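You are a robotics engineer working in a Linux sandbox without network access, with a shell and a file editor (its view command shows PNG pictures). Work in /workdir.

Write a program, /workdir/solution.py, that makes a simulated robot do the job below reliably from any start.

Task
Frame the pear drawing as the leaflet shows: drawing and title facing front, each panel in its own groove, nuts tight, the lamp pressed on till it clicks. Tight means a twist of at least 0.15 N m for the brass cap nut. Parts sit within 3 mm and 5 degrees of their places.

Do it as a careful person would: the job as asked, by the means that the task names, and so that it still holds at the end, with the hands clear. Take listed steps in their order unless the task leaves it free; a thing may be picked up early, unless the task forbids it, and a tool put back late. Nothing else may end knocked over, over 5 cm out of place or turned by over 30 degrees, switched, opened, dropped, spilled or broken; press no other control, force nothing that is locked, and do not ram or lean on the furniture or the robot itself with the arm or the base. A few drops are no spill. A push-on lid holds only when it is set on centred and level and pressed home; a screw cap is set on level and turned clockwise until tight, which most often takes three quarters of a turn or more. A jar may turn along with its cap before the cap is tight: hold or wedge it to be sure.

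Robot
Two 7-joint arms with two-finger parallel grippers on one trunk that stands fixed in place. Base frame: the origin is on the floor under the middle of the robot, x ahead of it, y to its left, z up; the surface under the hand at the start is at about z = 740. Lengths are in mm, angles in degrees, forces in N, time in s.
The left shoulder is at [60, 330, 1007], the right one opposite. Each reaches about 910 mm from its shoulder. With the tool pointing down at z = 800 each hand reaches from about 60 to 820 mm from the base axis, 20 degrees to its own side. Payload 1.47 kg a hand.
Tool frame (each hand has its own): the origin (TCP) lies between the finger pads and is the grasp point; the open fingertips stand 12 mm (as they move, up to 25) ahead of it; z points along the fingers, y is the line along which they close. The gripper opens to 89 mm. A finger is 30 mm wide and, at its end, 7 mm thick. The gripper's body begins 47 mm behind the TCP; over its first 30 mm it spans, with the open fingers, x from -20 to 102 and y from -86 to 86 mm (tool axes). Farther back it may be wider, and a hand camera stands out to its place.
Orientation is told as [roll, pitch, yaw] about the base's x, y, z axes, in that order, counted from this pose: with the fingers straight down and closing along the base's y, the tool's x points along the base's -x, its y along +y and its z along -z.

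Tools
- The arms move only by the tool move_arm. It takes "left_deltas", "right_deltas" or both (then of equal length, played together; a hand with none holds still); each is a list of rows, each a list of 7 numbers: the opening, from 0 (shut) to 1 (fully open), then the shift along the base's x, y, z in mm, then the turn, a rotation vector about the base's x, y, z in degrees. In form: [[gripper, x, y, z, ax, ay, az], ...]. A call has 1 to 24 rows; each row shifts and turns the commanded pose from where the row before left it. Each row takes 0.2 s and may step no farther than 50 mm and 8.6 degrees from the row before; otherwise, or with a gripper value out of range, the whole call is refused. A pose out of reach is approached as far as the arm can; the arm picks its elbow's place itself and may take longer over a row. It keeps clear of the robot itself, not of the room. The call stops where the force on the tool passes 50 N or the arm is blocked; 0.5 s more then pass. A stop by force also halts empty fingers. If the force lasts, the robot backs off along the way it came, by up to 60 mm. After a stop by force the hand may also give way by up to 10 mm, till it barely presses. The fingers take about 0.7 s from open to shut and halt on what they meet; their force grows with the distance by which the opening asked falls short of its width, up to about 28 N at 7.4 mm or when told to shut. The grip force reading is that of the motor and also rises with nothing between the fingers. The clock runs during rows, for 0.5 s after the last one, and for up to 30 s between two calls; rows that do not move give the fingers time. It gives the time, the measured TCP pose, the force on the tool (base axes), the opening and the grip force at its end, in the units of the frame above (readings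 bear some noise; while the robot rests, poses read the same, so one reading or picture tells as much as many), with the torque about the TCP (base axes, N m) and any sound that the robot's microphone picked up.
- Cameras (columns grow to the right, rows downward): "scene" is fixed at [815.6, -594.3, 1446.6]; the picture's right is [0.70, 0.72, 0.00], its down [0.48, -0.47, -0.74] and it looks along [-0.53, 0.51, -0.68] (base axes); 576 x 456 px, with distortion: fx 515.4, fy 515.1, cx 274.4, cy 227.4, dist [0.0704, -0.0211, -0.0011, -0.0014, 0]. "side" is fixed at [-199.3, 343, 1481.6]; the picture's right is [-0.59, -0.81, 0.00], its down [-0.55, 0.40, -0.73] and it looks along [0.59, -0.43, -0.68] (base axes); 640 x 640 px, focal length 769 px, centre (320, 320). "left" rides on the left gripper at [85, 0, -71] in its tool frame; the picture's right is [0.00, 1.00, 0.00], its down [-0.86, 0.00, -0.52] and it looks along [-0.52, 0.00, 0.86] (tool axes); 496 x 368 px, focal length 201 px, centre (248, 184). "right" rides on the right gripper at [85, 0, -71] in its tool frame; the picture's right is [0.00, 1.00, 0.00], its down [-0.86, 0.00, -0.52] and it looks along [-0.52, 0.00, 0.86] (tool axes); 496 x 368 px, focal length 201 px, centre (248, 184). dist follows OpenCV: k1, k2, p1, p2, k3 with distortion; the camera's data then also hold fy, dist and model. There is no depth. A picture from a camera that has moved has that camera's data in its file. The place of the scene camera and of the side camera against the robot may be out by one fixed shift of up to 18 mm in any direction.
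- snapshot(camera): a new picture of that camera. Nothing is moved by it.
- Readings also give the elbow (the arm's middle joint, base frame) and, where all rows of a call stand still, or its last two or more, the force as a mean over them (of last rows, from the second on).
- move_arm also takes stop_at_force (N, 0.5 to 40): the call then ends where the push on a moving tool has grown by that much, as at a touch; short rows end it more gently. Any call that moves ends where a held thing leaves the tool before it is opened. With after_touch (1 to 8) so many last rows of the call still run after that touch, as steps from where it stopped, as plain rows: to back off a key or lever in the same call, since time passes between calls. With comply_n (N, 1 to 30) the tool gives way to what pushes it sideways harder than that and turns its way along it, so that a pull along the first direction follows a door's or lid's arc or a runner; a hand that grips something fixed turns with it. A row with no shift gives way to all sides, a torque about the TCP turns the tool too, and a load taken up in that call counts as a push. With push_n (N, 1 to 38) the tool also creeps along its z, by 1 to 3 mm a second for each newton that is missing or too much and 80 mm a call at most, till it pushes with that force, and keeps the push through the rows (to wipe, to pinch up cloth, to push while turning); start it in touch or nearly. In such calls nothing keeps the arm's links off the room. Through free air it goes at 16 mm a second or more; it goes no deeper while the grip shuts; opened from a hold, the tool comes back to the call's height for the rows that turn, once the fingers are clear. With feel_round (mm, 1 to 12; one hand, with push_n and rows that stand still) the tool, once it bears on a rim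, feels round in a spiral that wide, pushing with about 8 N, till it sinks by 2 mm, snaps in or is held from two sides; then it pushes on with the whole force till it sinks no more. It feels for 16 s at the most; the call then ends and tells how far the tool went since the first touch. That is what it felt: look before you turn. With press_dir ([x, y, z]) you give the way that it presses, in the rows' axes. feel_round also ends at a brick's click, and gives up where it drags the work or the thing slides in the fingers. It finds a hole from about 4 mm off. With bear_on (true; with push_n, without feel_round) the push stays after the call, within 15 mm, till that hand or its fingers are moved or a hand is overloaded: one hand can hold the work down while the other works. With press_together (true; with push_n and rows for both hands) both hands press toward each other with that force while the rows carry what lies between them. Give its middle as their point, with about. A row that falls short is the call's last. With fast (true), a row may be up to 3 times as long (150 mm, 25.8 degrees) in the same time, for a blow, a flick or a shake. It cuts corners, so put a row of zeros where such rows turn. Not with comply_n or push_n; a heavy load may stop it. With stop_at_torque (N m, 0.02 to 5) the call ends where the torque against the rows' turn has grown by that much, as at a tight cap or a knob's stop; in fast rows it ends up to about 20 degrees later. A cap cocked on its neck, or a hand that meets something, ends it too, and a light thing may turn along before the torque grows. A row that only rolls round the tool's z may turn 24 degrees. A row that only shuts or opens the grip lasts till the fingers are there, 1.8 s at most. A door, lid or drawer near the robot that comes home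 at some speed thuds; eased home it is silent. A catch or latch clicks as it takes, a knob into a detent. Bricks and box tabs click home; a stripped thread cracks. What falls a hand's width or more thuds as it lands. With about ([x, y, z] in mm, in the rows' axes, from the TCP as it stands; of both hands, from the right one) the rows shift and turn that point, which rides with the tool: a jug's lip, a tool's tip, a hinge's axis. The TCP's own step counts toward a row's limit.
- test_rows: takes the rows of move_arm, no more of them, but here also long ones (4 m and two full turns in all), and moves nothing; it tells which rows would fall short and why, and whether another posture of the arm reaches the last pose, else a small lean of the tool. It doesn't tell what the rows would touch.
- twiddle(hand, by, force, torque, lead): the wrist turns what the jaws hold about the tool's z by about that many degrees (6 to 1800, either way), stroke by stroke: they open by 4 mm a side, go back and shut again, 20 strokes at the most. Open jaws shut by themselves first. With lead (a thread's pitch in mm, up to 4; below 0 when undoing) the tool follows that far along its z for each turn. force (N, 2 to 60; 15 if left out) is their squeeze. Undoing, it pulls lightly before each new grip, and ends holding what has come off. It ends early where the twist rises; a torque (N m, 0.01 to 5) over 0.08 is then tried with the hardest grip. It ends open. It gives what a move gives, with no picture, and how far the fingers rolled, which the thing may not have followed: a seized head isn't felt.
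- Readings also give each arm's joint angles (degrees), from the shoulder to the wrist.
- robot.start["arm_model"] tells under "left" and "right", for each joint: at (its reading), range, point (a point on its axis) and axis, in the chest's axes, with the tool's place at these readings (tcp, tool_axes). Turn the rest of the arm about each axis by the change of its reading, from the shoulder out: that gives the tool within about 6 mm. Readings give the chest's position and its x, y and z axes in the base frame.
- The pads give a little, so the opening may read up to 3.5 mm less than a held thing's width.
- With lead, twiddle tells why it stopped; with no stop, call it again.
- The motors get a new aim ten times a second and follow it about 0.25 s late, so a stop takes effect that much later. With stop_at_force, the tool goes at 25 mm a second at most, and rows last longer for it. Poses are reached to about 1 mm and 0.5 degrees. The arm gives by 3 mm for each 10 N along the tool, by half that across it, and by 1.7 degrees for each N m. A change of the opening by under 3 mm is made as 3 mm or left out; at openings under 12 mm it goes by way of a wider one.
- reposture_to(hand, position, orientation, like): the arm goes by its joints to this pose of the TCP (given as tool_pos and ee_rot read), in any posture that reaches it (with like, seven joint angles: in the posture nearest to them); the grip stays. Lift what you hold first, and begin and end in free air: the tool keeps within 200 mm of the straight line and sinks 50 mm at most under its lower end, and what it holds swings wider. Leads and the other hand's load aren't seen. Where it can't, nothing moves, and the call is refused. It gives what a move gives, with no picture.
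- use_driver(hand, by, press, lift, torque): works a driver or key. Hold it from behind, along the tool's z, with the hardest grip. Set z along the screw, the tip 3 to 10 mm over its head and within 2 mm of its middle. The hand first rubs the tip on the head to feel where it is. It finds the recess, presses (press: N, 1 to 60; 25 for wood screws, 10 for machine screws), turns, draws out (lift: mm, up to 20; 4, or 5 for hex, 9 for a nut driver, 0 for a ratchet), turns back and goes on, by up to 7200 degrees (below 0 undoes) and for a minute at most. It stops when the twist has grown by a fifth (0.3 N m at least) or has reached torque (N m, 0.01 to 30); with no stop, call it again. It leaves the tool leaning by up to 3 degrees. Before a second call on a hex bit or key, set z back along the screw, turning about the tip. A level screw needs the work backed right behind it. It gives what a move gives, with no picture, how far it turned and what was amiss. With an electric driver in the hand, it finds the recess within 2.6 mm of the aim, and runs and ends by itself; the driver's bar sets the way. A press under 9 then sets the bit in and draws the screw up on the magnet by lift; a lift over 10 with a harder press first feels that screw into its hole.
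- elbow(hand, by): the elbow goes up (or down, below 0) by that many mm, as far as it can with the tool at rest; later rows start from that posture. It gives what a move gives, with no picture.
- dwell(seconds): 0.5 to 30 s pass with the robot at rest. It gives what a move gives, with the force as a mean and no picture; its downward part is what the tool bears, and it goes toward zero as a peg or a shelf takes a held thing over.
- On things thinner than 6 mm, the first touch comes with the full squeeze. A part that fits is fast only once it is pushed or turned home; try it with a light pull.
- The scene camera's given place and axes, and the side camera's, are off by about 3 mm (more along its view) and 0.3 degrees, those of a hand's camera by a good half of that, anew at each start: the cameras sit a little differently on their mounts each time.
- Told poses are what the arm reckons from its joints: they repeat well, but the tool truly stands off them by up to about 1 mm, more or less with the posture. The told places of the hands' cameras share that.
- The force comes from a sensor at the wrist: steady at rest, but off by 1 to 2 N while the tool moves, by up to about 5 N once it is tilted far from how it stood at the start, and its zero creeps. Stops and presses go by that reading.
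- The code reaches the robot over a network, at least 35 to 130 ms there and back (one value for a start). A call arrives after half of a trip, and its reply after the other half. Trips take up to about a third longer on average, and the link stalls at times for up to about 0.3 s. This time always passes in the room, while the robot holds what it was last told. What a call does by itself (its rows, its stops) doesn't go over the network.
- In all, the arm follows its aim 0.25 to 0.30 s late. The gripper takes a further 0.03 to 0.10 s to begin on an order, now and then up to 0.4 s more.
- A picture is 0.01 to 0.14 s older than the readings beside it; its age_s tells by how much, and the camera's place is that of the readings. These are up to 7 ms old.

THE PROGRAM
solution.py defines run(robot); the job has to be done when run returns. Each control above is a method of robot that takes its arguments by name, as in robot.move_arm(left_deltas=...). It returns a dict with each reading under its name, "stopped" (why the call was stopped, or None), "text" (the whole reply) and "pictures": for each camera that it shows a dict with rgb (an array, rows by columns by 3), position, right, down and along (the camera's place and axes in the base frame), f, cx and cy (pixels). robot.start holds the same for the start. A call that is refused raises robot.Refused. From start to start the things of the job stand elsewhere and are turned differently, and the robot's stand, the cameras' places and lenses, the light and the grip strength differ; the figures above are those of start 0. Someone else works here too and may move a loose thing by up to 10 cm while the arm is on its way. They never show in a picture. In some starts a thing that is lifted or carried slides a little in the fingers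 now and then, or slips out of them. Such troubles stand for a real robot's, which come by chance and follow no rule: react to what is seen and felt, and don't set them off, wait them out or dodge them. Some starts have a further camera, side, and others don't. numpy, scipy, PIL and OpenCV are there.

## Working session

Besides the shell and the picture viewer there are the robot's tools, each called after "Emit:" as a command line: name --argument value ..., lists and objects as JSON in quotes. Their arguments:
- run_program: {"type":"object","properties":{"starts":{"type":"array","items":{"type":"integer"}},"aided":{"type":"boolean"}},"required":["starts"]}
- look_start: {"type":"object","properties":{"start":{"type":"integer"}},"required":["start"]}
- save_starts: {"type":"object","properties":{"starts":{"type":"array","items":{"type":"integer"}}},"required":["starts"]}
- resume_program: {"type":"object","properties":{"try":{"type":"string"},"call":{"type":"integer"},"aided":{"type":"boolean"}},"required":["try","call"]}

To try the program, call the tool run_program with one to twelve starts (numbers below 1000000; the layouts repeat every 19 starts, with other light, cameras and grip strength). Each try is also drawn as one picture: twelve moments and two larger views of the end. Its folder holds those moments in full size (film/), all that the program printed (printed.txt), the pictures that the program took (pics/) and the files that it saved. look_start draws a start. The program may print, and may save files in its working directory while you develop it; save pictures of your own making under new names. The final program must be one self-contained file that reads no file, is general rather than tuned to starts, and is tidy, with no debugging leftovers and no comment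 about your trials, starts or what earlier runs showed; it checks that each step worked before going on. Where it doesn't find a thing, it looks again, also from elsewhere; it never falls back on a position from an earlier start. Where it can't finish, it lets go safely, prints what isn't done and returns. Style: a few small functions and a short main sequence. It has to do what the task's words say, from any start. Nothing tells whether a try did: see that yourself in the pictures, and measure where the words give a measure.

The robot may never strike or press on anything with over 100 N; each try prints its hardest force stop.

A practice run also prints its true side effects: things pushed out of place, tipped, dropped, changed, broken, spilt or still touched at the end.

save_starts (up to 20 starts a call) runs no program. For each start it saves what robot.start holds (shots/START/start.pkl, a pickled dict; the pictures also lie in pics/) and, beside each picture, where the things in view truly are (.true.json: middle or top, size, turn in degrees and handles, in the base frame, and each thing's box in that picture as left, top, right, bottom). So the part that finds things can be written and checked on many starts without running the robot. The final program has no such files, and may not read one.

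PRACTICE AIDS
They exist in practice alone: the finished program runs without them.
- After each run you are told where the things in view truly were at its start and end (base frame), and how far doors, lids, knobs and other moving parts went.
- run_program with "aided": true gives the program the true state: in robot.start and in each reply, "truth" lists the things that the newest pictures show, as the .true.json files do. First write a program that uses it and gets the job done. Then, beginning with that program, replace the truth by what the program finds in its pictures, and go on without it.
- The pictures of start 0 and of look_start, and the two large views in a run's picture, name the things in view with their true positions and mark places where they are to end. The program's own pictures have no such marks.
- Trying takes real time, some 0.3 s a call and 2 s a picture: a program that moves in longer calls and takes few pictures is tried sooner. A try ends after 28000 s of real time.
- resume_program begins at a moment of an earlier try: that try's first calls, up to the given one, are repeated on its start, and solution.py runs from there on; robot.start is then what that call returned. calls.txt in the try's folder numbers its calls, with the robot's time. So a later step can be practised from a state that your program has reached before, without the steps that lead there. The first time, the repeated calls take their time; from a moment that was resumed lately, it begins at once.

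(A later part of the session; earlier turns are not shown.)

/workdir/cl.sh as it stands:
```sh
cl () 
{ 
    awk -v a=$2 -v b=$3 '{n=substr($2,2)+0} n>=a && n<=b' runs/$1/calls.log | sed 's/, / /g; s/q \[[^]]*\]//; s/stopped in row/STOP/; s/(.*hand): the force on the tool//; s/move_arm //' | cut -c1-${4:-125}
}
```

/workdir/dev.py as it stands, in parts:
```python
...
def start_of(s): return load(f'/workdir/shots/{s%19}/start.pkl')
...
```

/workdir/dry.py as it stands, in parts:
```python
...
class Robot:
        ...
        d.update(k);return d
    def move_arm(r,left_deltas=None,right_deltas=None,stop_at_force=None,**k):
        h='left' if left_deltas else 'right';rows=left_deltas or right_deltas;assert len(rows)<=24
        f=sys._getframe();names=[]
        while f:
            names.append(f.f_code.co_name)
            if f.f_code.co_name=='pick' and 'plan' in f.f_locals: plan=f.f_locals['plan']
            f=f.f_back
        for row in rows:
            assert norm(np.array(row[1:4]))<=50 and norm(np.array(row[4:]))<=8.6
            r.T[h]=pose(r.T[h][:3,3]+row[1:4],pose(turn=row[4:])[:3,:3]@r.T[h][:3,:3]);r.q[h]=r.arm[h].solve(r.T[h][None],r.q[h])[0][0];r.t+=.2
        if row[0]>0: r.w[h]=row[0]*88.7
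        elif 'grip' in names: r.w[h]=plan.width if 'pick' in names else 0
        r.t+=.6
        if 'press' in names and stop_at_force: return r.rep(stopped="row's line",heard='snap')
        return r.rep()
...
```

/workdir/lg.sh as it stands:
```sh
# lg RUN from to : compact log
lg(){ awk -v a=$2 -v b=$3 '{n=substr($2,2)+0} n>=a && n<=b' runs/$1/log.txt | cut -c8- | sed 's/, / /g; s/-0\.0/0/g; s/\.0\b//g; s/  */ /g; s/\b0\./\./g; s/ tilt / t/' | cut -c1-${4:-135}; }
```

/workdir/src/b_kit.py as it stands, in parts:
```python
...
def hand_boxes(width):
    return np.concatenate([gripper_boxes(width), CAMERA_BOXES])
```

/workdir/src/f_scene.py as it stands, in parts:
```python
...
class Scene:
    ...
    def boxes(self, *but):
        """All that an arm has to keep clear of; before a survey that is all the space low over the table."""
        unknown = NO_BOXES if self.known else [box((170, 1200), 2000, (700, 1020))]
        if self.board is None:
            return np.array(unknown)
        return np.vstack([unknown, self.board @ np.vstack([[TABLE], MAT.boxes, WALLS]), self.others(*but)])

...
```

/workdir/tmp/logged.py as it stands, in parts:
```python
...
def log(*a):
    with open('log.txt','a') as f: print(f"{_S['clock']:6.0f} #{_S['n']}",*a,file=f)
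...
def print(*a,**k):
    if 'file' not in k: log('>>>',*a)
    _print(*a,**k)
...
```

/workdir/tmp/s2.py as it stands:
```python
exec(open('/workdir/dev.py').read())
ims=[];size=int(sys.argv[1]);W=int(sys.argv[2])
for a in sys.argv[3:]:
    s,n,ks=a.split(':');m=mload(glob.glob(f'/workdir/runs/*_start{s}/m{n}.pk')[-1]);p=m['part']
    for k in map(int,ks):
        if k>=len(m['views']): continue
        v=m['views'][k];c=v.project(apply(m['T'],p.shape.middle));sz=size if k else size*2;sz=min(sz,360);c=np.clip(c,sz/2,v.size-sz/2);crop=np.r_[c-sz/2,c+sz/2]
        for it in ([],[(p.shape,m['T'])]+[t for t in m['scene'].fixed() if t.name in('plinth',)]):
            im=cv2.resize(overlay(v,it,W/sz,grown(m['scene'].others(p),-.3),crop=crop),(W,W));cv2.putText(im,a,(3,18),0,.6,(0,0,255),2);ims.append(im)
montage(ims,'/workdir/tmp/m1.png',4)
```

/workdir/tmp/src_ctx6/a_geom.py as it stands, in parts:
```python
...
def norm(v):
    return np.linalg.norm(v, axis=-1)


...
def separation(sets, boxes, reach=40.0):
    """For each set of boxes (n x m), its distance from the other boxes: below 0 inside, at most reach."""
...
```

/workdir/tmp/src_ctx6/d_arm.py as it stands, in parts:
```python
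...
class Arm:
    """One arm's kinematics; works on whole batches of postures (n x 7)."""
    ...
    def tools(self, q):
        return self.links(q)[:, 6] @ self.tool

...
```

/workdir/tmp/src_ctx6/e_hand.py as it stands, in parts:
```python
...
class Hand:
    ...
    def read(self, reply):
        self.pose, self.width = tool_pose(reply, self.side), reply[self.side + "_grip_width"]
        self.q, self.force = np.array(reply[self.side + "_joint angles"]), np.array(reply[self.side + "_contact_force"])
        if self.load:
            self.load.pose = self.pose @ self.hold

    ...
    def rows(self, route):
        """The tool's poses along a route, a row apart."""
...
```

View /workdir/tmp/m1.png

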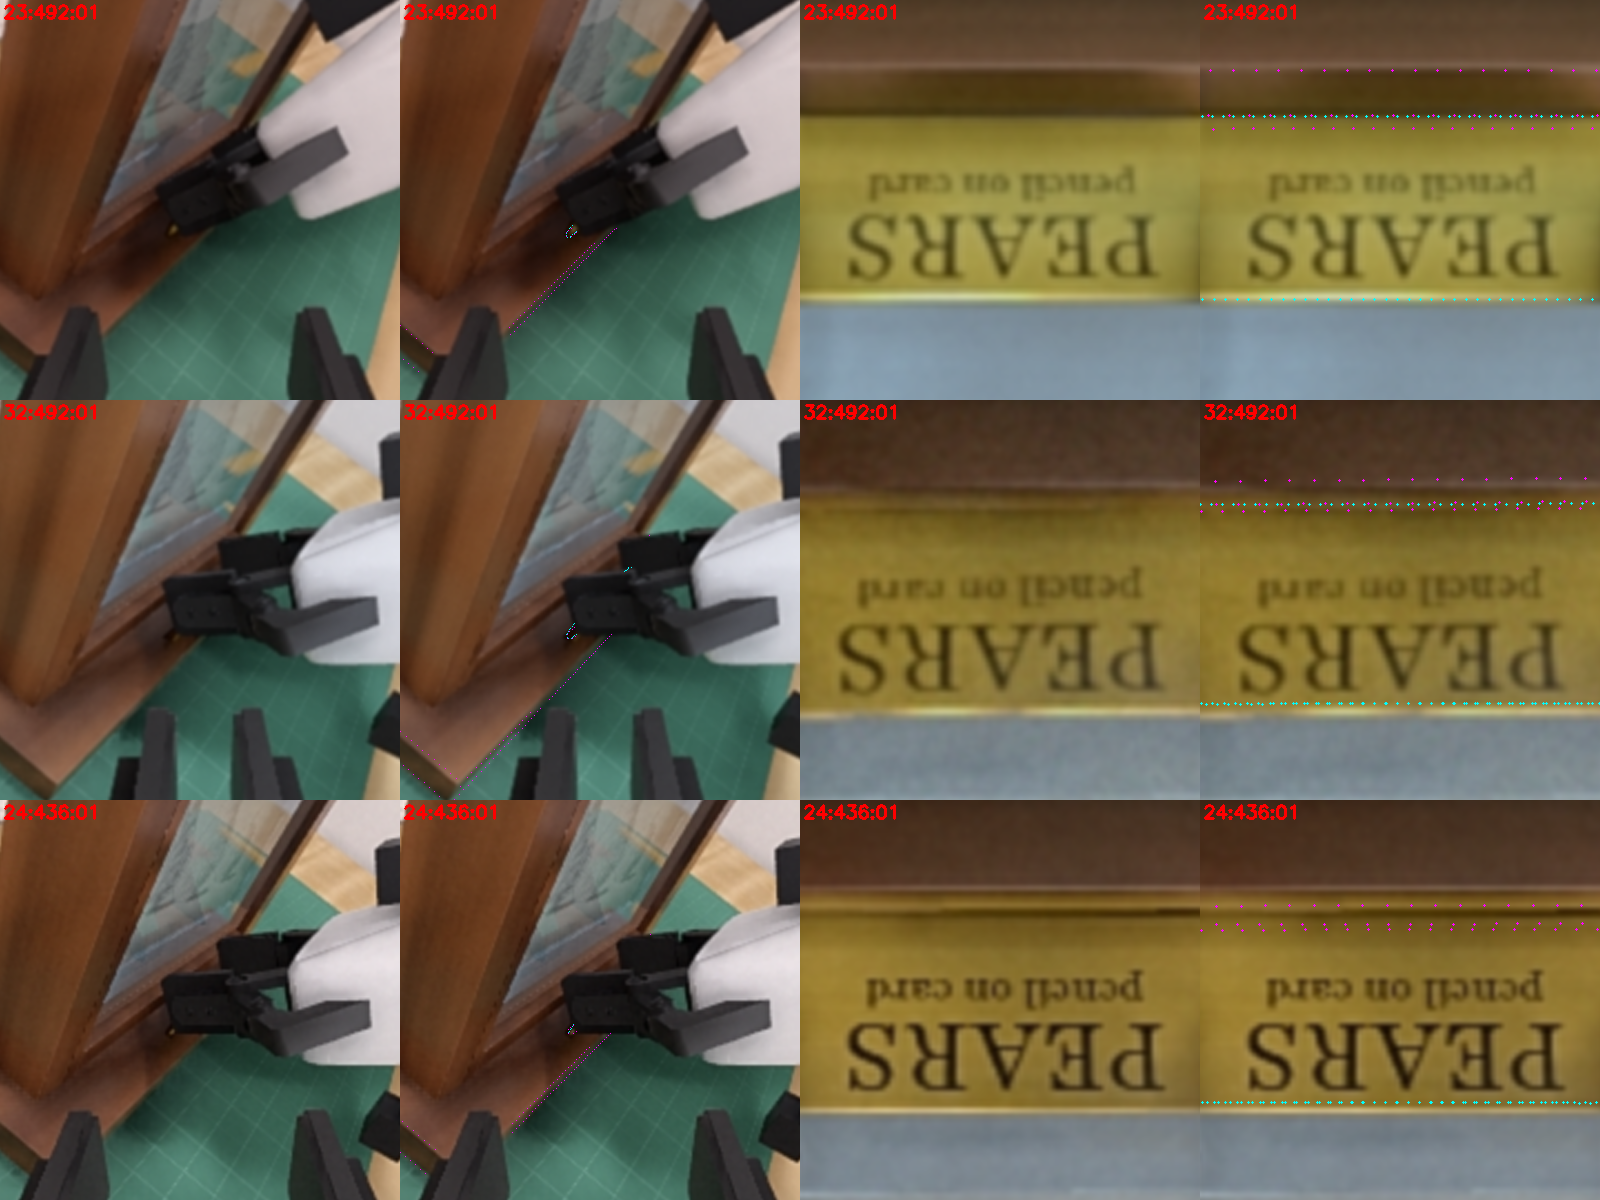

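```bash
cd /workdir && c2(){ awk -v a=$2 -v b=$3 '{n=substr($2,2)+0} n>=a && n<=b' runs/028_start$1/calls.log | sed 's/, / /g; s/\.0\b//g; s/move_arm //; s/M \[[^]]*\]//; s/hand out of reach approached as far as the arm can//' | cut -c9-${4:-230}; }; for a in "19 496 498" "19 518 520" "24 390 392" "24 412 414" "27 416 417" "28 456 457" "31 463 464" "31 474 477" "26 419 421"; do echo "= $a"; c2 $a; done; grep -h "out of reach" runs/028_start37/calls.log | sed 's/, / /g; s/\.0\b//g' | cut -c9-260
```

```text
= 19 496 498
496 l 17  [309.4 440 1156.5] [-0.3 0.1 90.3] F [0.1 -0.1 -0.9]  w 52.4 q [0 -38 -14 117 -9 100 -102]  
497 r 24  [219.3 138.5 831.6] [-5 -28.6 2.9] F [0.6 0.7 0.1]  w 72 q [51 20 33 121 -51 55 -64]  
498 r 3  [209.8 146.4 818.3] [-6.9 -29.7 6.9] F [0.3 0.8 0.3]  w 72 q [53 23 33 119 -55 56 -64]  {'right ': 'row 2 (row 2: the arm would meet the other arm; short by 25 mm and 4 degrees)'}
= 19 518 520
518 l 6  [309.5 439.5 1156.7] [-0.1 -0.2 90] F [-0.3 -0.1 -0.7]  w 52.4 q [8 -39 -18 117 -12 100 -98]  
519 r 24  [311.7 138.2 948.2] [7 -20 -25.3] F [0.8 0.7 0.5]  w 72 q [44 10 27 112 -30 57 -70]  
520 r 7  [215.2 171.6 848.5] [-3.7 -32.2 4.2] F [0.3 0.9 0.3]  w 72 q [57 22 30 115 -54 58 -63]  {'right ': 'row 7 (row 7: the arm would meet the other arm; short by 26 mm and 4 degrees)'}
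= 24 390 392
390 l 19  [309.8 440.1 1156.8] [0 -0.1 90.1] F [-0.1 0.2 0.3]  w 52.4 q [-1 -38 -13 117 -8 100 -103]  
391 r 24  [303.1 182.4 909.6] [0.5 -45.6 -1] F [0.1 0 0]  w 71.9 q [45 23 39 111 -69 66 -59]  
392 r 3  [309.1 192.5 861] [0.6 -45.1 -1] F [0.1 -0.1 -0.4]  w 71.9 q [47 30 36 109 -74 65 -54]  {'right ': 'row 2 (row 2: the arm would meet the other arm; short by 5 mm and 0 degrees)'}
= 24 412 414
412 r 1  [604.3 -4.3 1070.1] [-7.9 11.2 -121.7] F [0 -0.1 0.1]  w 71.9 q [24 29 4 62 11 83 -33]  
413 r 24  [282.7 142 1009] [0.5 -45.6 -0.8] F [0.1 0 -0.6]  w 71.9 q [48 4 34 116 -54 66 -72]  
414 r 7  [311.8 196.7 829.4] [0 -45.1 0.2] F [0.2 0 0.1]  w 71.9 q [55 32 26 108 -74 60 -53]  
= 27 416 417
416 r 1  [314.4 5.8 839.4] [0 -0.1 -105] F [0.6 -0.6 -0.3]  w 71.6 q [30 3 23 137 -2 40 -21]  
417 r 13  [274.4 -4.1 824.1] [5.9 -23.9 -53.1] F [5.7 -2.3 2.1]  w 71.6 q [39 5 29 138 -35 50 -35]  {'right ': 'row 8 (row 8: the arm would meet the other arm; short by 1 mm and 4 degrees)'}
= 28 456 457
456 l 24  [338.3 -5.1 1251.9] [-44.3 -17.9 85.6] F [-1 -0.8 -0.5]  w 72.4 q [20 -21 41 100 -32 82 -40]  {'head pan tilt': [-5.6 56.4]}
457 l 19  [230 -94.3 853.4] [-4 -44.3 34.3] F [-0.9 -0.8 -0.4]  w 72.4 q [38 33 56 113 -61 89 -26]  {'left ': 'row 19 (row 19: the arm would meet the other arm; short by 28 mm and 3 degrees)' 'head pan tilt': [-5.6 56.4]}
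= 31 463 464
463 r 1  [265.7 -40.8 841.1] [0 0.2 -120.2] F [-0.4 0.6 0.4]  w 71.6 q [36 -10 19 151 5 39 -9]  
464 r 13  [227.1 -17.6 830.7] [-0.5 -38.7 -30.3] F [-0.3 0.5 0.3]  w 71.6 q [48 4 34 141 -44 62 -37]  
= 31 474 477
474 r 5  [361.6 6.1 828.7] [0 -39.9 0] F [-0.1 0.6 0.2]  w 60 q [36 6 22 142 -79 35 -54]  
476 l 24  [355.1 198.5 960.4] [-15.2 -50.3 -80.4] F [0.8 1.1 0.2]  w 52.4 q [-22 -20 12 147 52 83 59]  
477 l 15  [335.4 159.7 867.1] [-61.5 27.3 19.4] F [1.1 1.1 0]  w 52.4 q [-25 -11 20 164 80 71 148]  
= 26 419 421
419 r 24  [395.4 -233.7 966.4] [-40 -16.5 168.3] F [0.4 0.4 0.4]  w 0 q [-5 -17 -4 141 42 75 -9]  
420 r 20  [309.9 -439.8 1156.6] [0.3 0.1 -89.9] F [0 -0.2 0.2]  w 0 q [-2 -38 -13 117 -8 99 -103]  
421 l 13  [284.5 -31.6 824.1] [0.6 -45.4 29.2] F [0.6 -0.3 -0.5]  w 72.1 q [31 25 50 126 -63 78 -31]  
222 l move_arm 4  [668.9 14.9 1125.6] [0.3 29.8 90.2] F [0.2 -0.9 0.9] M [0.25 0.04 -0.02] w 2.9 q [12 48 18 29 14 93 -65]  {'left hand out of reach approached as far as the arm can': 'row 3 (row 3: the arm is stretched; short by 6 mm and 0 degrees)'}
647 l move_arm 13  [666.6 14.6 1136.6] [-0.5 30 90] F [0.1 -1.1 0.8] M [0.29 0.01 -0.02] w 2.9 q [12 49 20 24 12 94 -63]  {'left hand out of reach approached as far as the arm can': 'row 1 (row 1: the arm is stretched; short by 26 mm and 1 degrees)'}
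927 l move_arm 4  [667.8 14.7 1128.3] [-0.1 29.9 89.7] F [-0.7 -1.1 1.2] M [0.32 -0.08 0.04] w 2.9 q [13 54 28 17 4 98 -62]  {'left hand out of reach approached as far as the arm can': 'row 4 (row 4: the arm is stretched; short by 9 mm and 0 degrees)'}
```

```bash
cd /workdir && cat > tmp/h3.py <<'EOF'
exec(open('/workdir/dev.py').read())
import re
def qs(s):
    q={};out=[]
    for l in open(f'/workdir/runs/028_start{s}/calls.log'):
        side=l.split()[2];q[side]=np.array(eval(re.search(r'q (\[[^]]*\])',l).group(1)));w=float(re.search(r' w ([\d.]+)',l).group(1));q[side+'w']=w
        out.append((int(l.split()[1][1:]),side,dict(q),'other arm' in l,l))
    return out
names=['hand']*13+['cam']*2+['upper','elbow','fore','fore2','wrist','flange','column']
for s in (19,21,23,24,26,27,28,29,31,32,33,37):
    st=start_of(s);A={'l':Arm(st,'left'),'r':Arm(st,'right')};rows=[]
    for n,side,q,bad,l in qs(s):
        if len(q)<4: continue
        B={k:np.vstack([A[k].tools(q[k][None])[0]@hand_boxes(q[k+'w']),A[k].boxes(q[k][None])[0],[A[k].column]]) for k in A}
        o='l' if side=='r' else 'r';d=separation(B[side][:,None],B[o],150);i=d.argmin();j=separation(B[o][:,None],B[side][i:i+1],150).argmin()
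        rows.append((round(d[i]),n,side,names[i],names[j],bad))
    good=sorted(r for r in rows if not r[5])
    print(s,'BAD',[r[:5] for r in rows if r[5]][:5],'good',[r[:5] for r in list({r[2:5]:r for r in good[::-1] if r[0]<45}.values())])
EOF
python tmp/h3.py | sed "s/[',]//g"
```

```text
19 BAD [(42 498 r hand column) (34 520 r hand column) (35 542 r flange upper) (55 564 r flange upper) (49 587 r flange upper)] good [(37 203 r cam hand) (41 43 l hand hand) (10 654 l upper flange) (42 499 l column hand) (35 364 r hand hand) (18 651 r cam cam) (37 580 r wrist hand) (36 602 r fore flange) (29 588 l cam wrist) (28 25 l cam hand) (28 23 r hand cam) (27 284 l hand cam)]
21 BAD [] good [(44 617 r fore hand) (41 128 r hand hand) (27 428 l hand hand) (42 635 r wrist hand) (29 596 r flange upper) (35 8 r flange cam) (28 679 r wrist flange) (24 593 r flange column) (7 687 r cam cam)]
23 BAD [] good [(25 720 r hand hand) (16 760 r flange column) (41 86 r upper flange) (44 82 r elbow fore2) (20 296 l hand hand) (29 754 r fore hand) (18 463 r flange upper) (31 939 l upper flange) (27 8 r flange cam) (17 886 r cam cam)]
24 BAD [(29 392 r flange column)] good [(24 414 r flange upper) (26 205 l hand hand) (30 203 r hand hand) (28 393 l upper flange)]
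26 BAD [] good [(37 408 l cam hand) (44 234 l flange upper) (42 322 r hand hand) (40 35 r hand cam) (28 288 l hand hand)]
27 BAD [(-15 417 r flange hand)] good [(17 416 r hand hand) (39 236 l cam hand) (38 544 r flange hand) (30 401 l hand hand) (-7 446 r cam cam) (26 496 r cam wrist) (21 549 r cam hand)]
28 BAD [(26 457 l flange upper)] good [(40 141 l cam hand) (36 290 r hand hand) (38 220 r cam hand) (42 228 l hand cam) (25 648 r flange hand) (37 192 r flange cam) (37 102 l hand hand) (0 574 r hand cam) (18 197 r cam cam) (33 527 r wrist hand)]
29 BAD [] good [(37 87 r hand hand) (17 337 l hand hand) (16 119 r upper flange) (28 115 l flange upper)]
31 BAD [] good [(43 52 r hand hand) (26 121 l hand hand) (39 456 r cam hand) (35 8 r hand cam)]
32 BAD [] good [(35 38 r hand hand) (44 428 l cam hand) (41 321 r flange cam) (35 50 l hand hand) (43 173 l column flange) (30 168 l upper wrist) (20 164 l upper flange) (20 161 r flange upper) (25 36 l flange hand) (3 13 l cam cam) (2 608 l hand cam)]
33 BAD [] good [(39 387 r hand hand) (-16 14 l cam hand) (20 227 l hand hand) (37 323 r flange cam) (43 141 l elbow fore2) (43 3 l hand flange) (5 916 r cam cam) (39 834 r cam elbow) (-7 792 r cam hand) (23 943 r hand cam) (37 849 r wrist hand) (37 794 r flange elbow) (36 88 l flange hand) (17 89 l flange cam) (34 128 r flange wrist) (15 814 r flange fore) (8 13 l hand cam)]
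37 BAD [] good [(35 283 l hand hand) (35 429 l cam cam) (30 78 r hand hand) (36 380 r hand cam) (32 104 r cam hand) (13 113 r upper fore2) (30 106 r cam cam) (12 114 l fore2 upper)]
```

```bash
cd /workdir && . ./lg.sh; . ./cl.sh; cl 028_start21 596 602 | cut -c8-; lg 028_start21 0 260 118 | grep -v "meas" | cut -c1-118; for s in 19 23 24 26 27 28 29 31 32 33; do echo -n "$s: "; awk '/PLAN/{printf " |%s", substr($4,1,4)} /dip aim/{printf "."} / press /{printf "P"} />>>/{printf "!"} /PLAN title/{exit}' runs/028_start$s/log.txt; echo; done
```

```text
#596 r 6 8 [354.2 245.8 786.6] [0.5 -30.0 -0.3] F [0.4 -0.5 0.2] M [0.04 0.05 0.06] w 71.9   
#597 r 1  [353.6 245.5 787.0] [0.5 -29.9 -0.3] F [0.5 -0.3 0.0] M [0.02 0.05 0.07] w 60.0   
#599 r 7 20 [353.7 245.7 817.7] [0.5 -30.0 -0.3] F [0.2 -0.5 -0.2] M [0.05 0.04 0.05] w 60.0   
#600 r 1  [353.0 246.1 831.1] [0.5 -29.9 -0.4] F [0.5 -0.6 -0.1] M [0.04 0.07 0.06] w 60.0   
#601 r 18  [460.9 -44.8 830.2] [-0.1 -29.8 -0.1] F [0.1 0.1 0.4] M [-0.03 0.05 0.02] w 0.0  STOP 18 (right hand): the 
#602 r 4  [445.7 -44.5 856.1] [-0.1 -29.9 -0.2] F [0.6 -0.4 0.2] M [0.01 0.09 0.06] w 0.0   
#26 survey 10 [499.3 -44.4] [('short rail' [303 217 754]) ('post' [611 -242 757]) ('post' [589 -229 779]) ('long rail'
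#26 PLAN short rail right c17 w40 lean 0/0 tip[0 0 5] to short rail [504 -44 768] (2s real 200)
#29 seen [.5 .6 -.3 .2 0 0] support .72
#33 seen [-1 .1 -.5 .2 -.1 .5] support .68
#46 dip aim [-.5 -.1 .2] foot [.8 -.5 13.3] F [3.4 -.6 -.8]
#52 dip aim [-.7 -.1 .2] foot [.5 -.5 13.4] F [3 -.8 -.6]
#58 dip aim [-.5 -.7 .4] foot [.2 -.5 11.4] F [3.6 -.5 -.9]
#64 dip aim [.4 .7 .2] foot [-1.1 -.2 12.8] F [.3 -3.5 .4]
#70 dip aim [-1.2 -.1 .3] foot [-.9 -.5 12.6] F [0 -3.6 .5]
#76 dip aim [.9 -.6 .3] foot [-1 -.1 13] F [-1.6 -3.5 1.2]
#82 dip aim [-.5 1.4 .2] foot [-.8 0 12.7] F [.5 -1 -.1]
#88 dip aim [-.8 -1.1 .3] foot [-.7 -.6 12.1] F [.1 .3 -.9]
#97 dip aim [1.4 .6 .2] foot [-.3 -.3 13] F [-1 0 -.7]
#103 dip aim [-1.6 .8 .3] foot [-1.3 -.2 13.1] F [.3 -.1 -.7]
#109 dip aim [.6 -1.5 .2] foot [.1 -.5 13.2] F [0 .1 -.5]
#115 dip aim [.6 1.9 .3] foot [-.8 -.3 14.1] F [-2.6 -1.8 1.1]
#124 dip aim [-2.1 -.8 .3] foot [-.3 .3 13.1] F [1.1 -2.6 -.1]
#131 PLAN post right c24 w40 lean 27/60 tip[0 0 79] to post [505 -151 754] (1s real 426)
#134 seen [.2 .6 .6 .1 .1 .1] support .70
#138 seen [-.2 2 .8 0 0 -.3] support .55
#150 dip aim [0 0 0] foot [.3 -.5 24.1] F [.9 -1.1 .7]
#156 dip aim [0 0 0] foot [.4 .7 23.9] F [.6 0 .8]
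#160 dip aim [.1 -.6 0] foot [0 -1.3 23.7] F [.4 -1.2 .8]
#164 dip aim [.5 .7 0] foot [.5 .7 23.5] F [.9 -.9 .4]
#168 dip aim [-1 -.2 0] foot [0 1 24] F [.7 -.9 .3]
#172 dip aim [1 -.6 0] foot [0 -.1 23.7] F [.5 -.9 .4]
#176 dip aim [-.3 1.3 0] foot [.4 -.4 23.4] F [1 -1.2 .8]
#180 dip aim [-.7 -1.3 0] foot [-.3 0 23.4] F [.5 -.2 -.3]
#184 dip aim [1.5 .5 0] foot [.7 -1 23.8] F [.4 -1.2 -.4]
#188 dip aim [-1.6 .7 0] foot [.4 .5 23.7] F [.8 -.3 .3]
#194 dip aim [.8 -1.7 0] foot [.4 -.2 24.9] F [.1 0 1]
#200 dip aim [.6 1.8 0] foot [.4 .9 23.9] F [.5 -.6 1]
#204 dip aim [-1.7 -1 0] foot [-1.2 2 23.3] F [.2 -.3 .8]
#208 dip aim [2 -.5 0] foot [1 -.6 23.7] F [0 -.4 .2]
#210 >>> Trouble: the post doesn't go into its seat
#224 dip aim [0 0 0] foot [.9 .1 -1.9] F [-.2 0 -.6]
#248 survey 8 [499 -45.3] [('post' [610 -244 757]) ('post' [345 78 757]) ('long rail' [369 -191 754]) ('nut' [468 -307
#248 PLAN post right c25 w40 lean 30/60 tip[0 0 96] to post [504 61 754] (1s real 690)
#251 seen [2.3 -.7 .4 0 .1 -.1] support .68
#255 seen [.9 -.9 .7 .2 0 0] support .67
19:  |shor.....P |post. |post. |back.P |pear.P |wind.P |clea....P |long!. |long. |nut. |nut.. |lamp. |lamp.P |titl
23:  |shor. |post. |post. |post. |post. |back.P |pear.P |wind.P |clea.P |long. |nut. |nut. |lamp.. |lamp.P |titl
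24:  |shor. |post. |post. |back.P |pear.P |wind.P |clea.P |long. |nut. |nut.. |lamp. |lamp.P |titl
26:  |shor. |post. |post. |back.P |pear.P |wind.P |clea.P |long. |nut.! |nut. |lamp. |lamp.P |titl
27:  |shor. |post. |post. |back.P |pear.P |wind.P |clea.P |long. |nut. |nut! |nut. |lamp. |lamp.P |titl
28:  |shor. |post.. |post. |back.P |pear..P |wind..P |clea.P |long. |nut... |nut.. |lamp.P |lamp.P |titl
29:  |shor! |shor. |post. |post! |post. |post.... |back.P |pear.P |wind.P |clea.P |long. |nut. |nut. |lamp.P |lamp.P |titl
31:  |shor. |post. |post. |post. |back.P |pear.P |wind..P |clea...P |long. |nut. |nut. |lamp. |lamp.P |titl
32:  |shor. |post.. |lamp.! |post. |back.P |pear.P |wind.P |clea.P |long. |nut. |nut. |lamp. |lamp.P |titl
33:  |post. |shor. |post. |post. |back.P |pear.....P |wind.P |clea.P |long. |nut. |nut..... |lamp. |lamp.P |titl
```

```bash
cd /workdir && . ./lg.sh; . ./cl.sh; lg 028_start21 34 60 118; lg 028_start21 118 156 118 | grep meas; lg 028_start21 250 290 118 | grep -v seen; lg 028_start19 26 85 118 | grep -v seen;  python tmp/s2.py 180 400 21:48:01 21:130:01 21:152:01
```

```text
#42 meas d [.3 -.7 9.3 .2 0 .1] goal [-.3 .1 .3] off [1.2 -.3 44.8 .2 -.3 0] sup [.53 .46] 
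#45 meas d [.4 -.1 -.3 0 0 0] goal [-.5 -.1 .2] off [.8 -.3 16.3 0 .1 -.1] sup [.36 .38] 
#46 dip aim [-.5 -.1 .2] foot [.8 -.5 13.3] F [3.4 -.6 -.8]
#48 meas d [0 -.2 .1 -.1 0 0] goal [-.5 -.1 .2] off [1.2 -.6 13.2 -.1 0 -.1] sup [.35 .4] 
#51 meas d [.4 .1 .1 -.1 0 0] goal [-.7 -.1 .2] off [.9 -.6 15.7 -.2 0 -.1] sup [.3 .36] 
#52 dip aim [-.7 -.1 .2] foot [.5 -.5 13.4] F [3 -.8 -.6]
#54 meas d [.1 0 .1 .2 0 0] goal [-.7 -.1 .2] off [1.3 -.4 13.3 -.1 -.3 -.1] sup [.31 .35] 
#57 meas d [.1 0 -2 0 0 0] goal [-.5 -.1 .4] off [.4 -.4 13.4 -.2 -.3 -.1] sup [.39 .15] 
#58 dip aim [-.5 -.7 .4] foot [.2 -.5 11.4] F [3.6 -.5 -.9]
#60 meas d [-.8 0 1.1 -.1 0 0] goal [-.2 0 .3] off [-.4 -.4 12.2 -.1 -.3 -.1] sup [.41 .42] 
#120 meas d [.4 -.2 -1 0 0 0] goal [-.3 .2 0] off [1 -.3 13.2 -.6 .5 0] sup [.43 .38] 
#123 meas d [-.5 -.2 1.3 -.2 0 -.1] goal [-.4 .2 .3] off [.2 -.3 17.8 0 0 -.1] sup [.55 .05] 
#126 meas d [-.5 .5 -14 -1.2 -.1 0] goal [-.2 .2 .6] off [-.5 .5 -1.5 -1.2 -.3 -.2] sup [.55 .37] 
#131 meas d [0 -.4 1.1 .3 -.5 .1] goal [-.5 .3 0] off [-.3 .2 .4 -.1 -.7 -.1] sup [.4 .29] 
#145 meas d [-.1 -12.8 -6.6 -.2 .1 0] goal [0 0 0] off [1.3 -13.3 35 -.5 -.2 0] sup [.47] 
#147 meas d [.3 -.5 -.4 0 -.1 0] goal [0 0 0] off [0 -.1 41.2 0 .1 0] sup [.51] 
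#149 meas d [0 .1 .2 .1 0 0] goal [0 0 0] off [.2 -.6 24.1 0 .2 -.1] sup [.51] 
#151 meas d [.1 .7 -.7 .7 -.1 0] goal [0 0 0] off [.5 .2 23.3 .8 -.2 -.2] sup [.46] 
#153 meas d [0 .1 .1 .1 0 0] goal [0 0 0] off [-.5 1.2 23.4 .8 -.1 -.2] sup [.47] 
#155 meas d [0 0 .3 -.1 0 0] goal [0 0 0] off [.6 1.2 23.8 .1 .1 .2] sup [.46] 
#264 meas d [-.3 -1.4 2.7 .3 0 .1] goal [-.6 .2 .2] off [1.5 -.6 43.2 .1 0 0] sup [.62 .24] 
#267 meas d [0 .4 -6 0 -.1 0] goal [-.2 .2 -.1] off [-.8 0 17.4 .1 -.1 -.1] sup [.59 .43] 
#270 meas d [.6 .3 .4 .1 0 0] goal [-.5 .2 .1] off [1.2 -.1 21.9 .2 -.1 0] sup [.59 .16] 
#271 dip aim [-.5 .2 .1] foot [-.3 -.2 5.6] F [1.4 -1.6 -1.5]
#273 meas d [-.3 0 .8 .1 0 0] goal [-.4 .2 .3] off [-.1 -.4 6.2 .1 -.2 -.1] sup [.61 .24] 
#278 meas d [-.3 -1 2.1 -.2 .5 .1] goal [-.3 .3 0] off [-.3 -.4 .9 .1 .3 0] sup [.58 .39] 
#278 PLAN post right c28 w40 lean 30/60 tip[0 0 61] to post [504 -152 754] (0s real 769)
#42 meas d [-.3 -.2 -.4 -.2 0 -.1] goal [.4 .1 .1] off [-1 -.6 35.1 -.4 -.1 .1] sup [.17 .6] 
#45 meas d [-.2 -.2 1.3 0 0 0] goal [.6 .1 0] off [.1 -.4 17.1 -.1 .3 .2] sup [.15 .33] 
#46 dip aim [.6 .1 0] foot [-.6 .2 12.3] F [-.9 .7 .2]
#48 meas d [.4 .6 -2.4 .9 0 .1] goal [.3 .1 .1] off [-.5 .7 9.8 .8 .3 .2] sup [.22 .46] 
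#51 meas d [-.3 -.2 1.8 -.9 0 -.1] goal [.4 .1 .1] off [-.5 .7 19.7 -.1 .2 .2] sup [.12 .57] 
#54 meas d [-.1 0 1.4 .1 0 0] goal [.7 .1 -.1] off [.3 -.3 17.7 0 .2 .2] sup [.2 .17] 
#55 dip aim [.7 .1 -.1] foot [-.2 .7 13.4] F [-.7 .5 0]
#57 meas d [.4 0 -2.9 .5 0 .2] goal [.3 .1 .1] off [-.1 .5 10.3 .6 .2 .4] sup [.21 .48] 
#60 meas d [-.3 0 1.9 -.7 0 -.2] goal [.5 .1 .1] off [-.3 .3 18.6 -.2 .3 .2] sup [.15 .54] 
#61 dip aim [.5 -.5 .1] foot [1.4 -.5 12.8] F [-.3 0 .1]
#63 meas d [0 -.1 -.4 0 0 0] goal [.5 .1 .1] off [.9 -.7 12.4 -.2 .3 .2] sup [.16 .44] 
#66 meas d [-.2 .2 .6 .1 0 0] goal [.6 .1 -.1] off [.5 -.4 17.4 -.1 .3 .2] sup [.14 .33] 
#67 dip aim [1.1 .8 -.1] foot [.4 .9 13] F [0 .3 -.3]
#69 meas d [.2 -.2 -.7 -.2 0 0] goal [.5 .1 .1] off [.1 .6 12.2 -.3 .3 .3] sup [.12 .44] 
#72 meas d [0 -.3 .5 .1 0 0] goal [.5 .1 0] off [.9 -.7 16.4 -.2 .1 .3] sup [.15 .37] 
#73 dip aim [-.5 0 0] foot [-1.5 .4 5.1] F [-4 1.4 7.4]
#75 meas d [.3 .3 -2.5 .6 0 .1] goal [.3 0 .1] off [-1.5 .6 2.4 .4 .5 .2] sup [.21 .55] 
#80 meas d [-1.3 .3 15.8 -.8 -.4 0] goal [.6 -.1 -.1] off [-1.6 1 12.8 -.3 -.4 .1] sup [.2 .27] 
#80 press short rail 12.6 top [405 -95.5 784.1]
#84 PLAN post right c29 w40 lean 30/60 tip[0 0 61] to post [405 11 754] (3s real 324)Traceback (most recent call last):
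  File "/workdir/tmp/s2.py", line 4, in <module>
    s,n,ks=a.split(':');m=mload(glob.glob(f'/workdir/runs/*_start{s}/m{n}.pk')[-1]);p=m['part']
                                ~~~~~~~~~~~~~~~~~~~~~~~~~~~~~~~~~~~~~~~~~~~~~~^^^^
IndexError: list index out of range
```

View /workdir/tmp/m1.png

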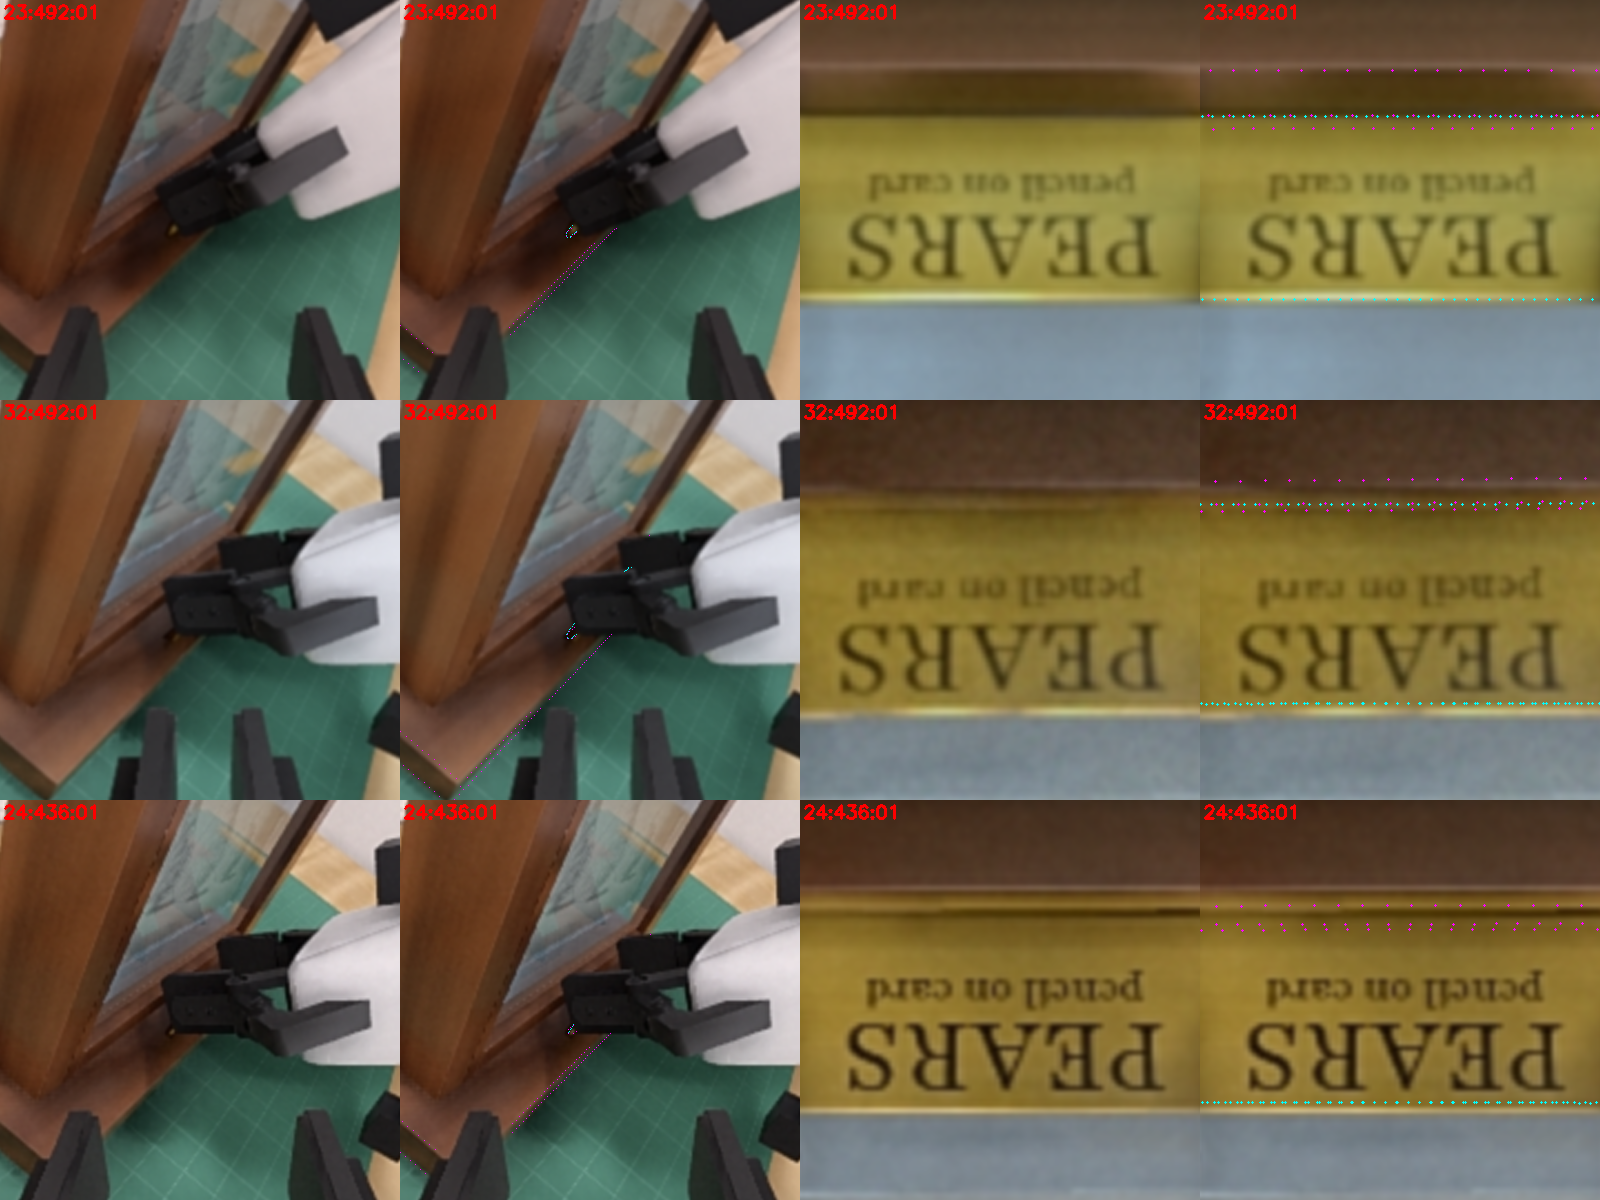

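```bash
cd /workdir && python tmp/s2.py 170 340 21:42:01 21:48:01 21:145:0 21:151:0 19:45:01 19:80:01
```

```text
(no output)
```

View /workdir/tmp/m1.png

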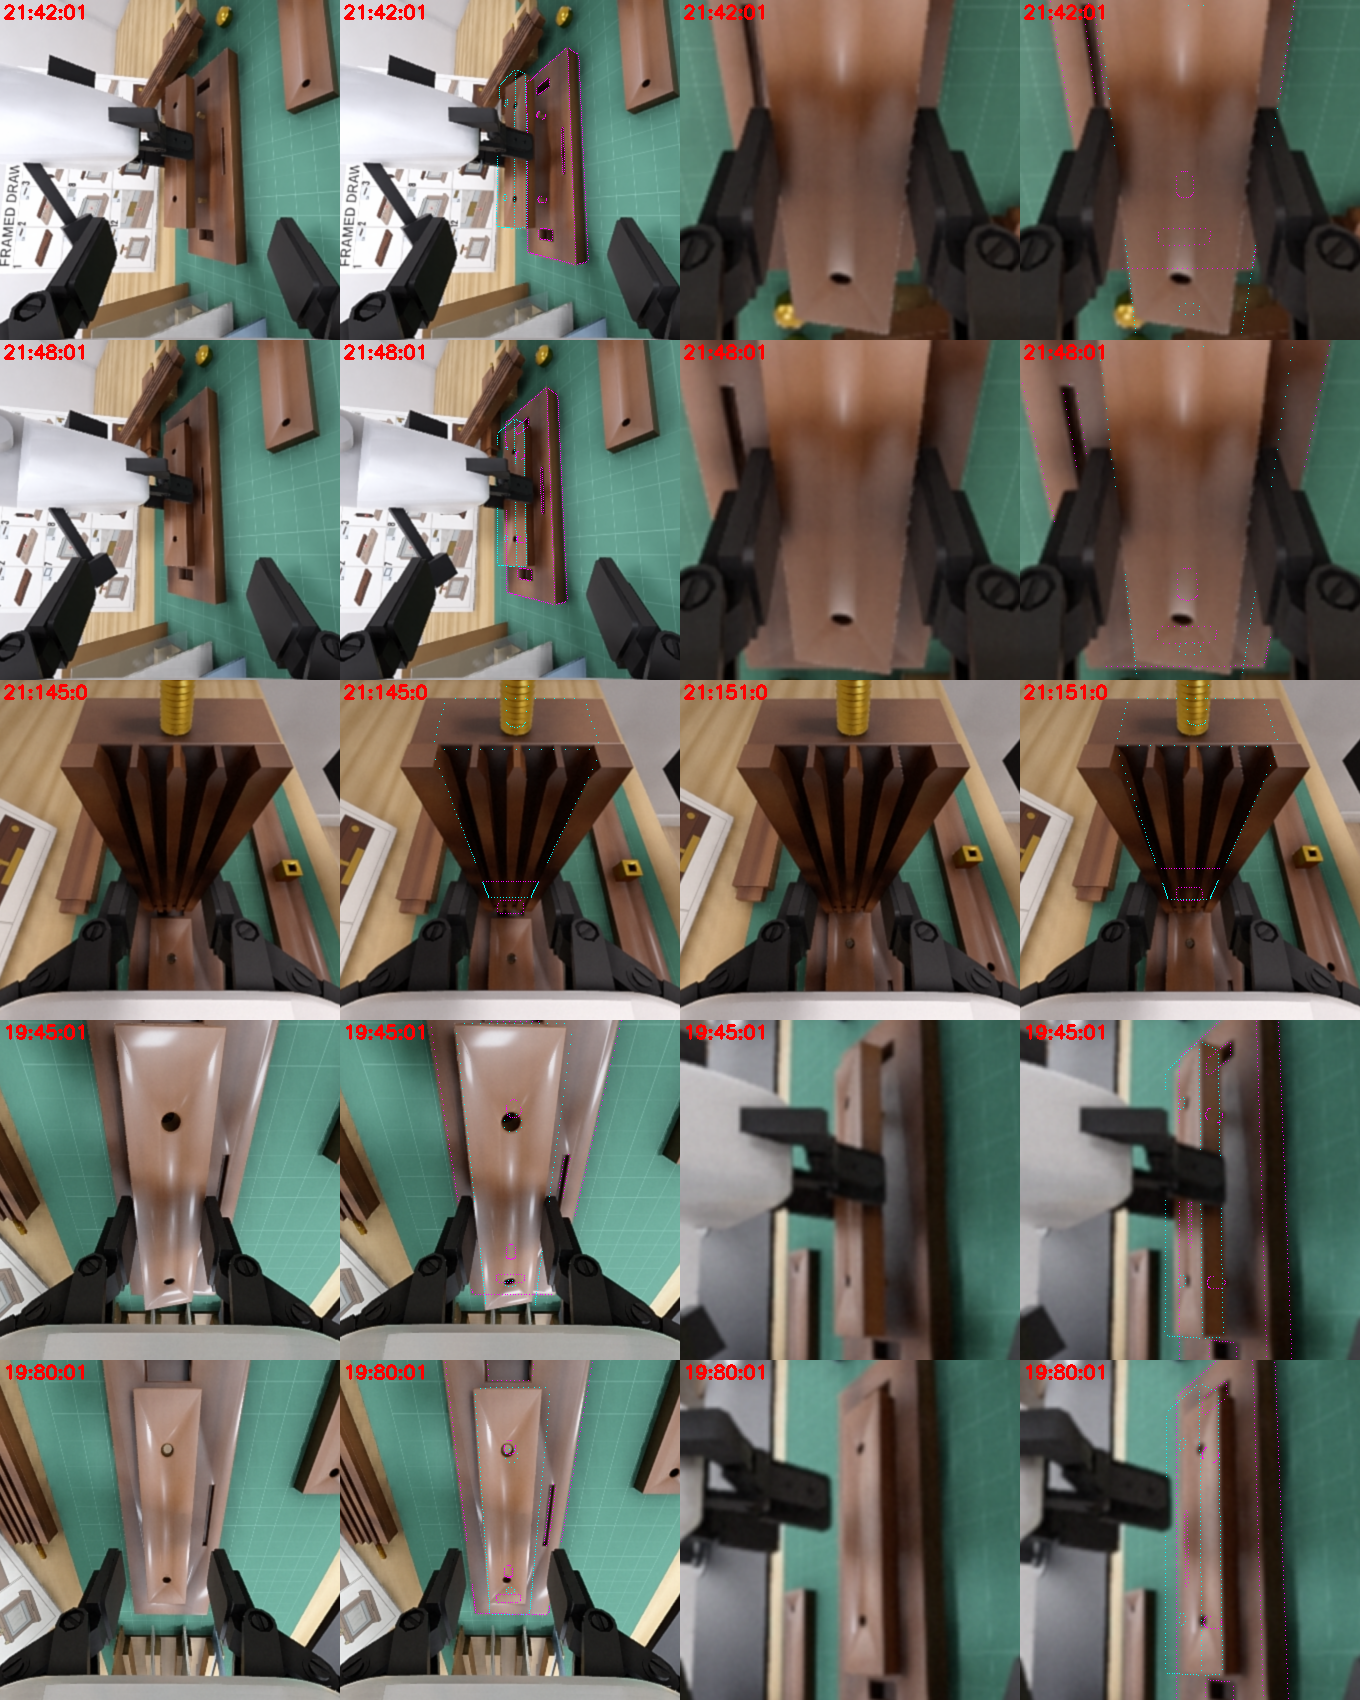

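```bash
cd /workdir && cat > tmp/h4.py <<'EOF'
import re,glob,sys,numpy as np
for run in sorted(glob.glob(f'/workdir/runs/{sys.argv[1]}_*')):
    W={int(l.split()[1][1:]):float(re.search(r' w ([\d.]+)',l).group(1)) for l in open(run+'/calls.log')}
    out=[];ws=[];first=False
    for l in open(run+'/log.txt'):
        n=int(l.split()[1][1:])
        if 'PLAN' in l: name=l.split()[3][:4];first=True;seen=0;w0=int(re.search(r' w(\d+)',l).group(1))
        if ' seen ' in l:
            seen+=1
            if seen==2 and name in('shor','post','long','lamp'): ws.append(f"{W.get(n+1,0)-w0:.1f}")
        if 'meas d' in l and name!='titl':
            d=np.array(eval(re.search(r'd (\[[^]]*\])',l).group(1)));sup=re.search(r'sup (\[[^]]*\])',l).group(1)
            if first and (np.linalg.norm(d[:3])>2.5 or np.linalg.norm(d[3:])>2 or ',' not in sup or min(eval(sup))<.25): out.append(f"{n}{name}{d.round().astype(int).tolist()}{sup}".replace(' ','').replace('0.','.'))
            first=False
    print(run[-2:],'W',' '.join(ws).replace('0.','.'),'\n    ',' '.join(out[:9]))
EOF
python tmp/h4.py 028
```

```text
19 W 1.2 .0 .0 .0 .0 .0 .0 
     42shor[0,0,0,0,0,0][.17,.6] 101post[0,-2,0,0,0,0][.42,.23] 128post[0,-1,0,0,0,0][.79,.21] 155back[0,2,0,0,0,0][.06,.64] 220wind[0,1,0,0,0,0][.61,.08] 251clea[0,1,0,0,0,0][.23,.28] 306long[-2,1,1,0,0,0][.22,.64] 381nut[0,0,0,0,0,0][.59,.23] 441lamp[2,-1,1,0,-2,0][.57,.55]
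21 W .9 .0 .0 .0 .0 -.1 .0 
     42shor[0,-1,9,0,0,0][.53,.46] 145post[0,-13,-7,0,0,0][.47] 264post[0,-1,3,0,0,0][.62,.24] 294post[0,-2,-1,0,0,0][.4,.16] 323back[0,-2,-5,1,0,0][.15,.41] 353pear[1,-3,0,0,0,0][.24,.31] 383wind[0,-2,1,0,0,0][.17,.3] 413clea[0,-1,0,0,0,0][.31,.06] 502nut[0,0,0,0,0,0][.18,.26]
23 W .4 .0 .0 .0 .0 .0 .0 .0 
     191back[0,-2,1,0,0,0][.22,.51] 281clea[-1,0,1,0,0,0][.52,.24] 368nut[0,0,0,0,0,0][.4,.23]
24 W .0 .0 .0 .0 .1 .0 
     279nut[0,0,0,0,0,0][.33,.12] 372lamp[0,-2,3,0,0,0][.64,.53]
26 W -.1 -.1 -.1 -.1 -.1 .0 
     65post[0,-42,9,-15,0,0][.31,.15] 98post[0,-2,-1,0,0,0][.19,.34] 126back[0,0,-3,0,0,0][.74,.71] 273nut[0,0,0,0,0,0][.42,.24]
27 W .0 .0 .0 .0 .0 .0 
     152pear[1,-1,2,0,0,0][.24,.47] 182wind[1,-1,1,0,0,0][.2,.59] 212clea[0,0,1,0,0,0][.1,.45] 269nut[0,0,0,0,0,0][.41,.16] 319nut[0,0,0,0,0,0][.2,.38]
28 W .0 .3 .0 .0 .1 .0 
     164pear[0,-1,1,0,0,0][.2,.42] 378lamp[4,0,0,0,-5,0][.49,.69]
29 W -4.0 1.2 .4 -4.0 .0 .0 .0 .0 .0 
     147post[0,0,0,0,0,0][.57] 173post[1,5,-2,2,0,0][.24,.31] 230back[0,-1,-6,0,0,0][.6,.63] 322clea[0,0,0,0,0,0][.54,.22] 353long[0,0,-4,0,0,0][.55,.47] 408nut[0,0,0,0,0,0][.34,.1] 435lamp[1,0,2,0,0,0][.44,.69] 463lamp[0,0,1,1,0,0][.36,.24]
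31 W .0 .0 .0 .0 .0 .0 .0 
     43shor[0,0,-1,0,0,0][.57,.11] 131post[1,2,2,0,0,0][.48,.58] 188pear[0,1,1,0,0,0][.24,.6] 254clea[0,0,1,0,0,0][.23,.37] 353nut[0,0,0,0,0,0][.39,.09] 406lamp[0,-1,2,0,0,0][.38,.16]
32 W .0 .0 .1 .0 .0 .1 .0 
     152post[2,0,2,0,-1,0][.72,.35] 209pear[0,-1,1,0,0,0][.41,.18] 269clea[0,1,0,0,0,0][.32,.12] 330nut[0,0,0,0,0,0][.21,.25] 361nut[0,0,0,0,0,0][.22,.47] 388lamp[-1,1,-2,0,-1,0][.45,.64]
33 W .2 .2 -.2 .2 .2 .1 -.2 
     45post[0,-2,-1,1,0,0][.1,.7] 103post[0,0,1,0,0,0][.18,.63] 160back[0,-1,1,0,0,0][.21,.53] 190pear[1,1,1,-1,0,0][.26,.23]
37 W .0 .0 .1 
     70post[1,1,1,0,0,0][.17,.55] 697back[0,0,0,0,0,0][.09,.71] 979back[0,1,0,0,0,0][.16,.75]
```

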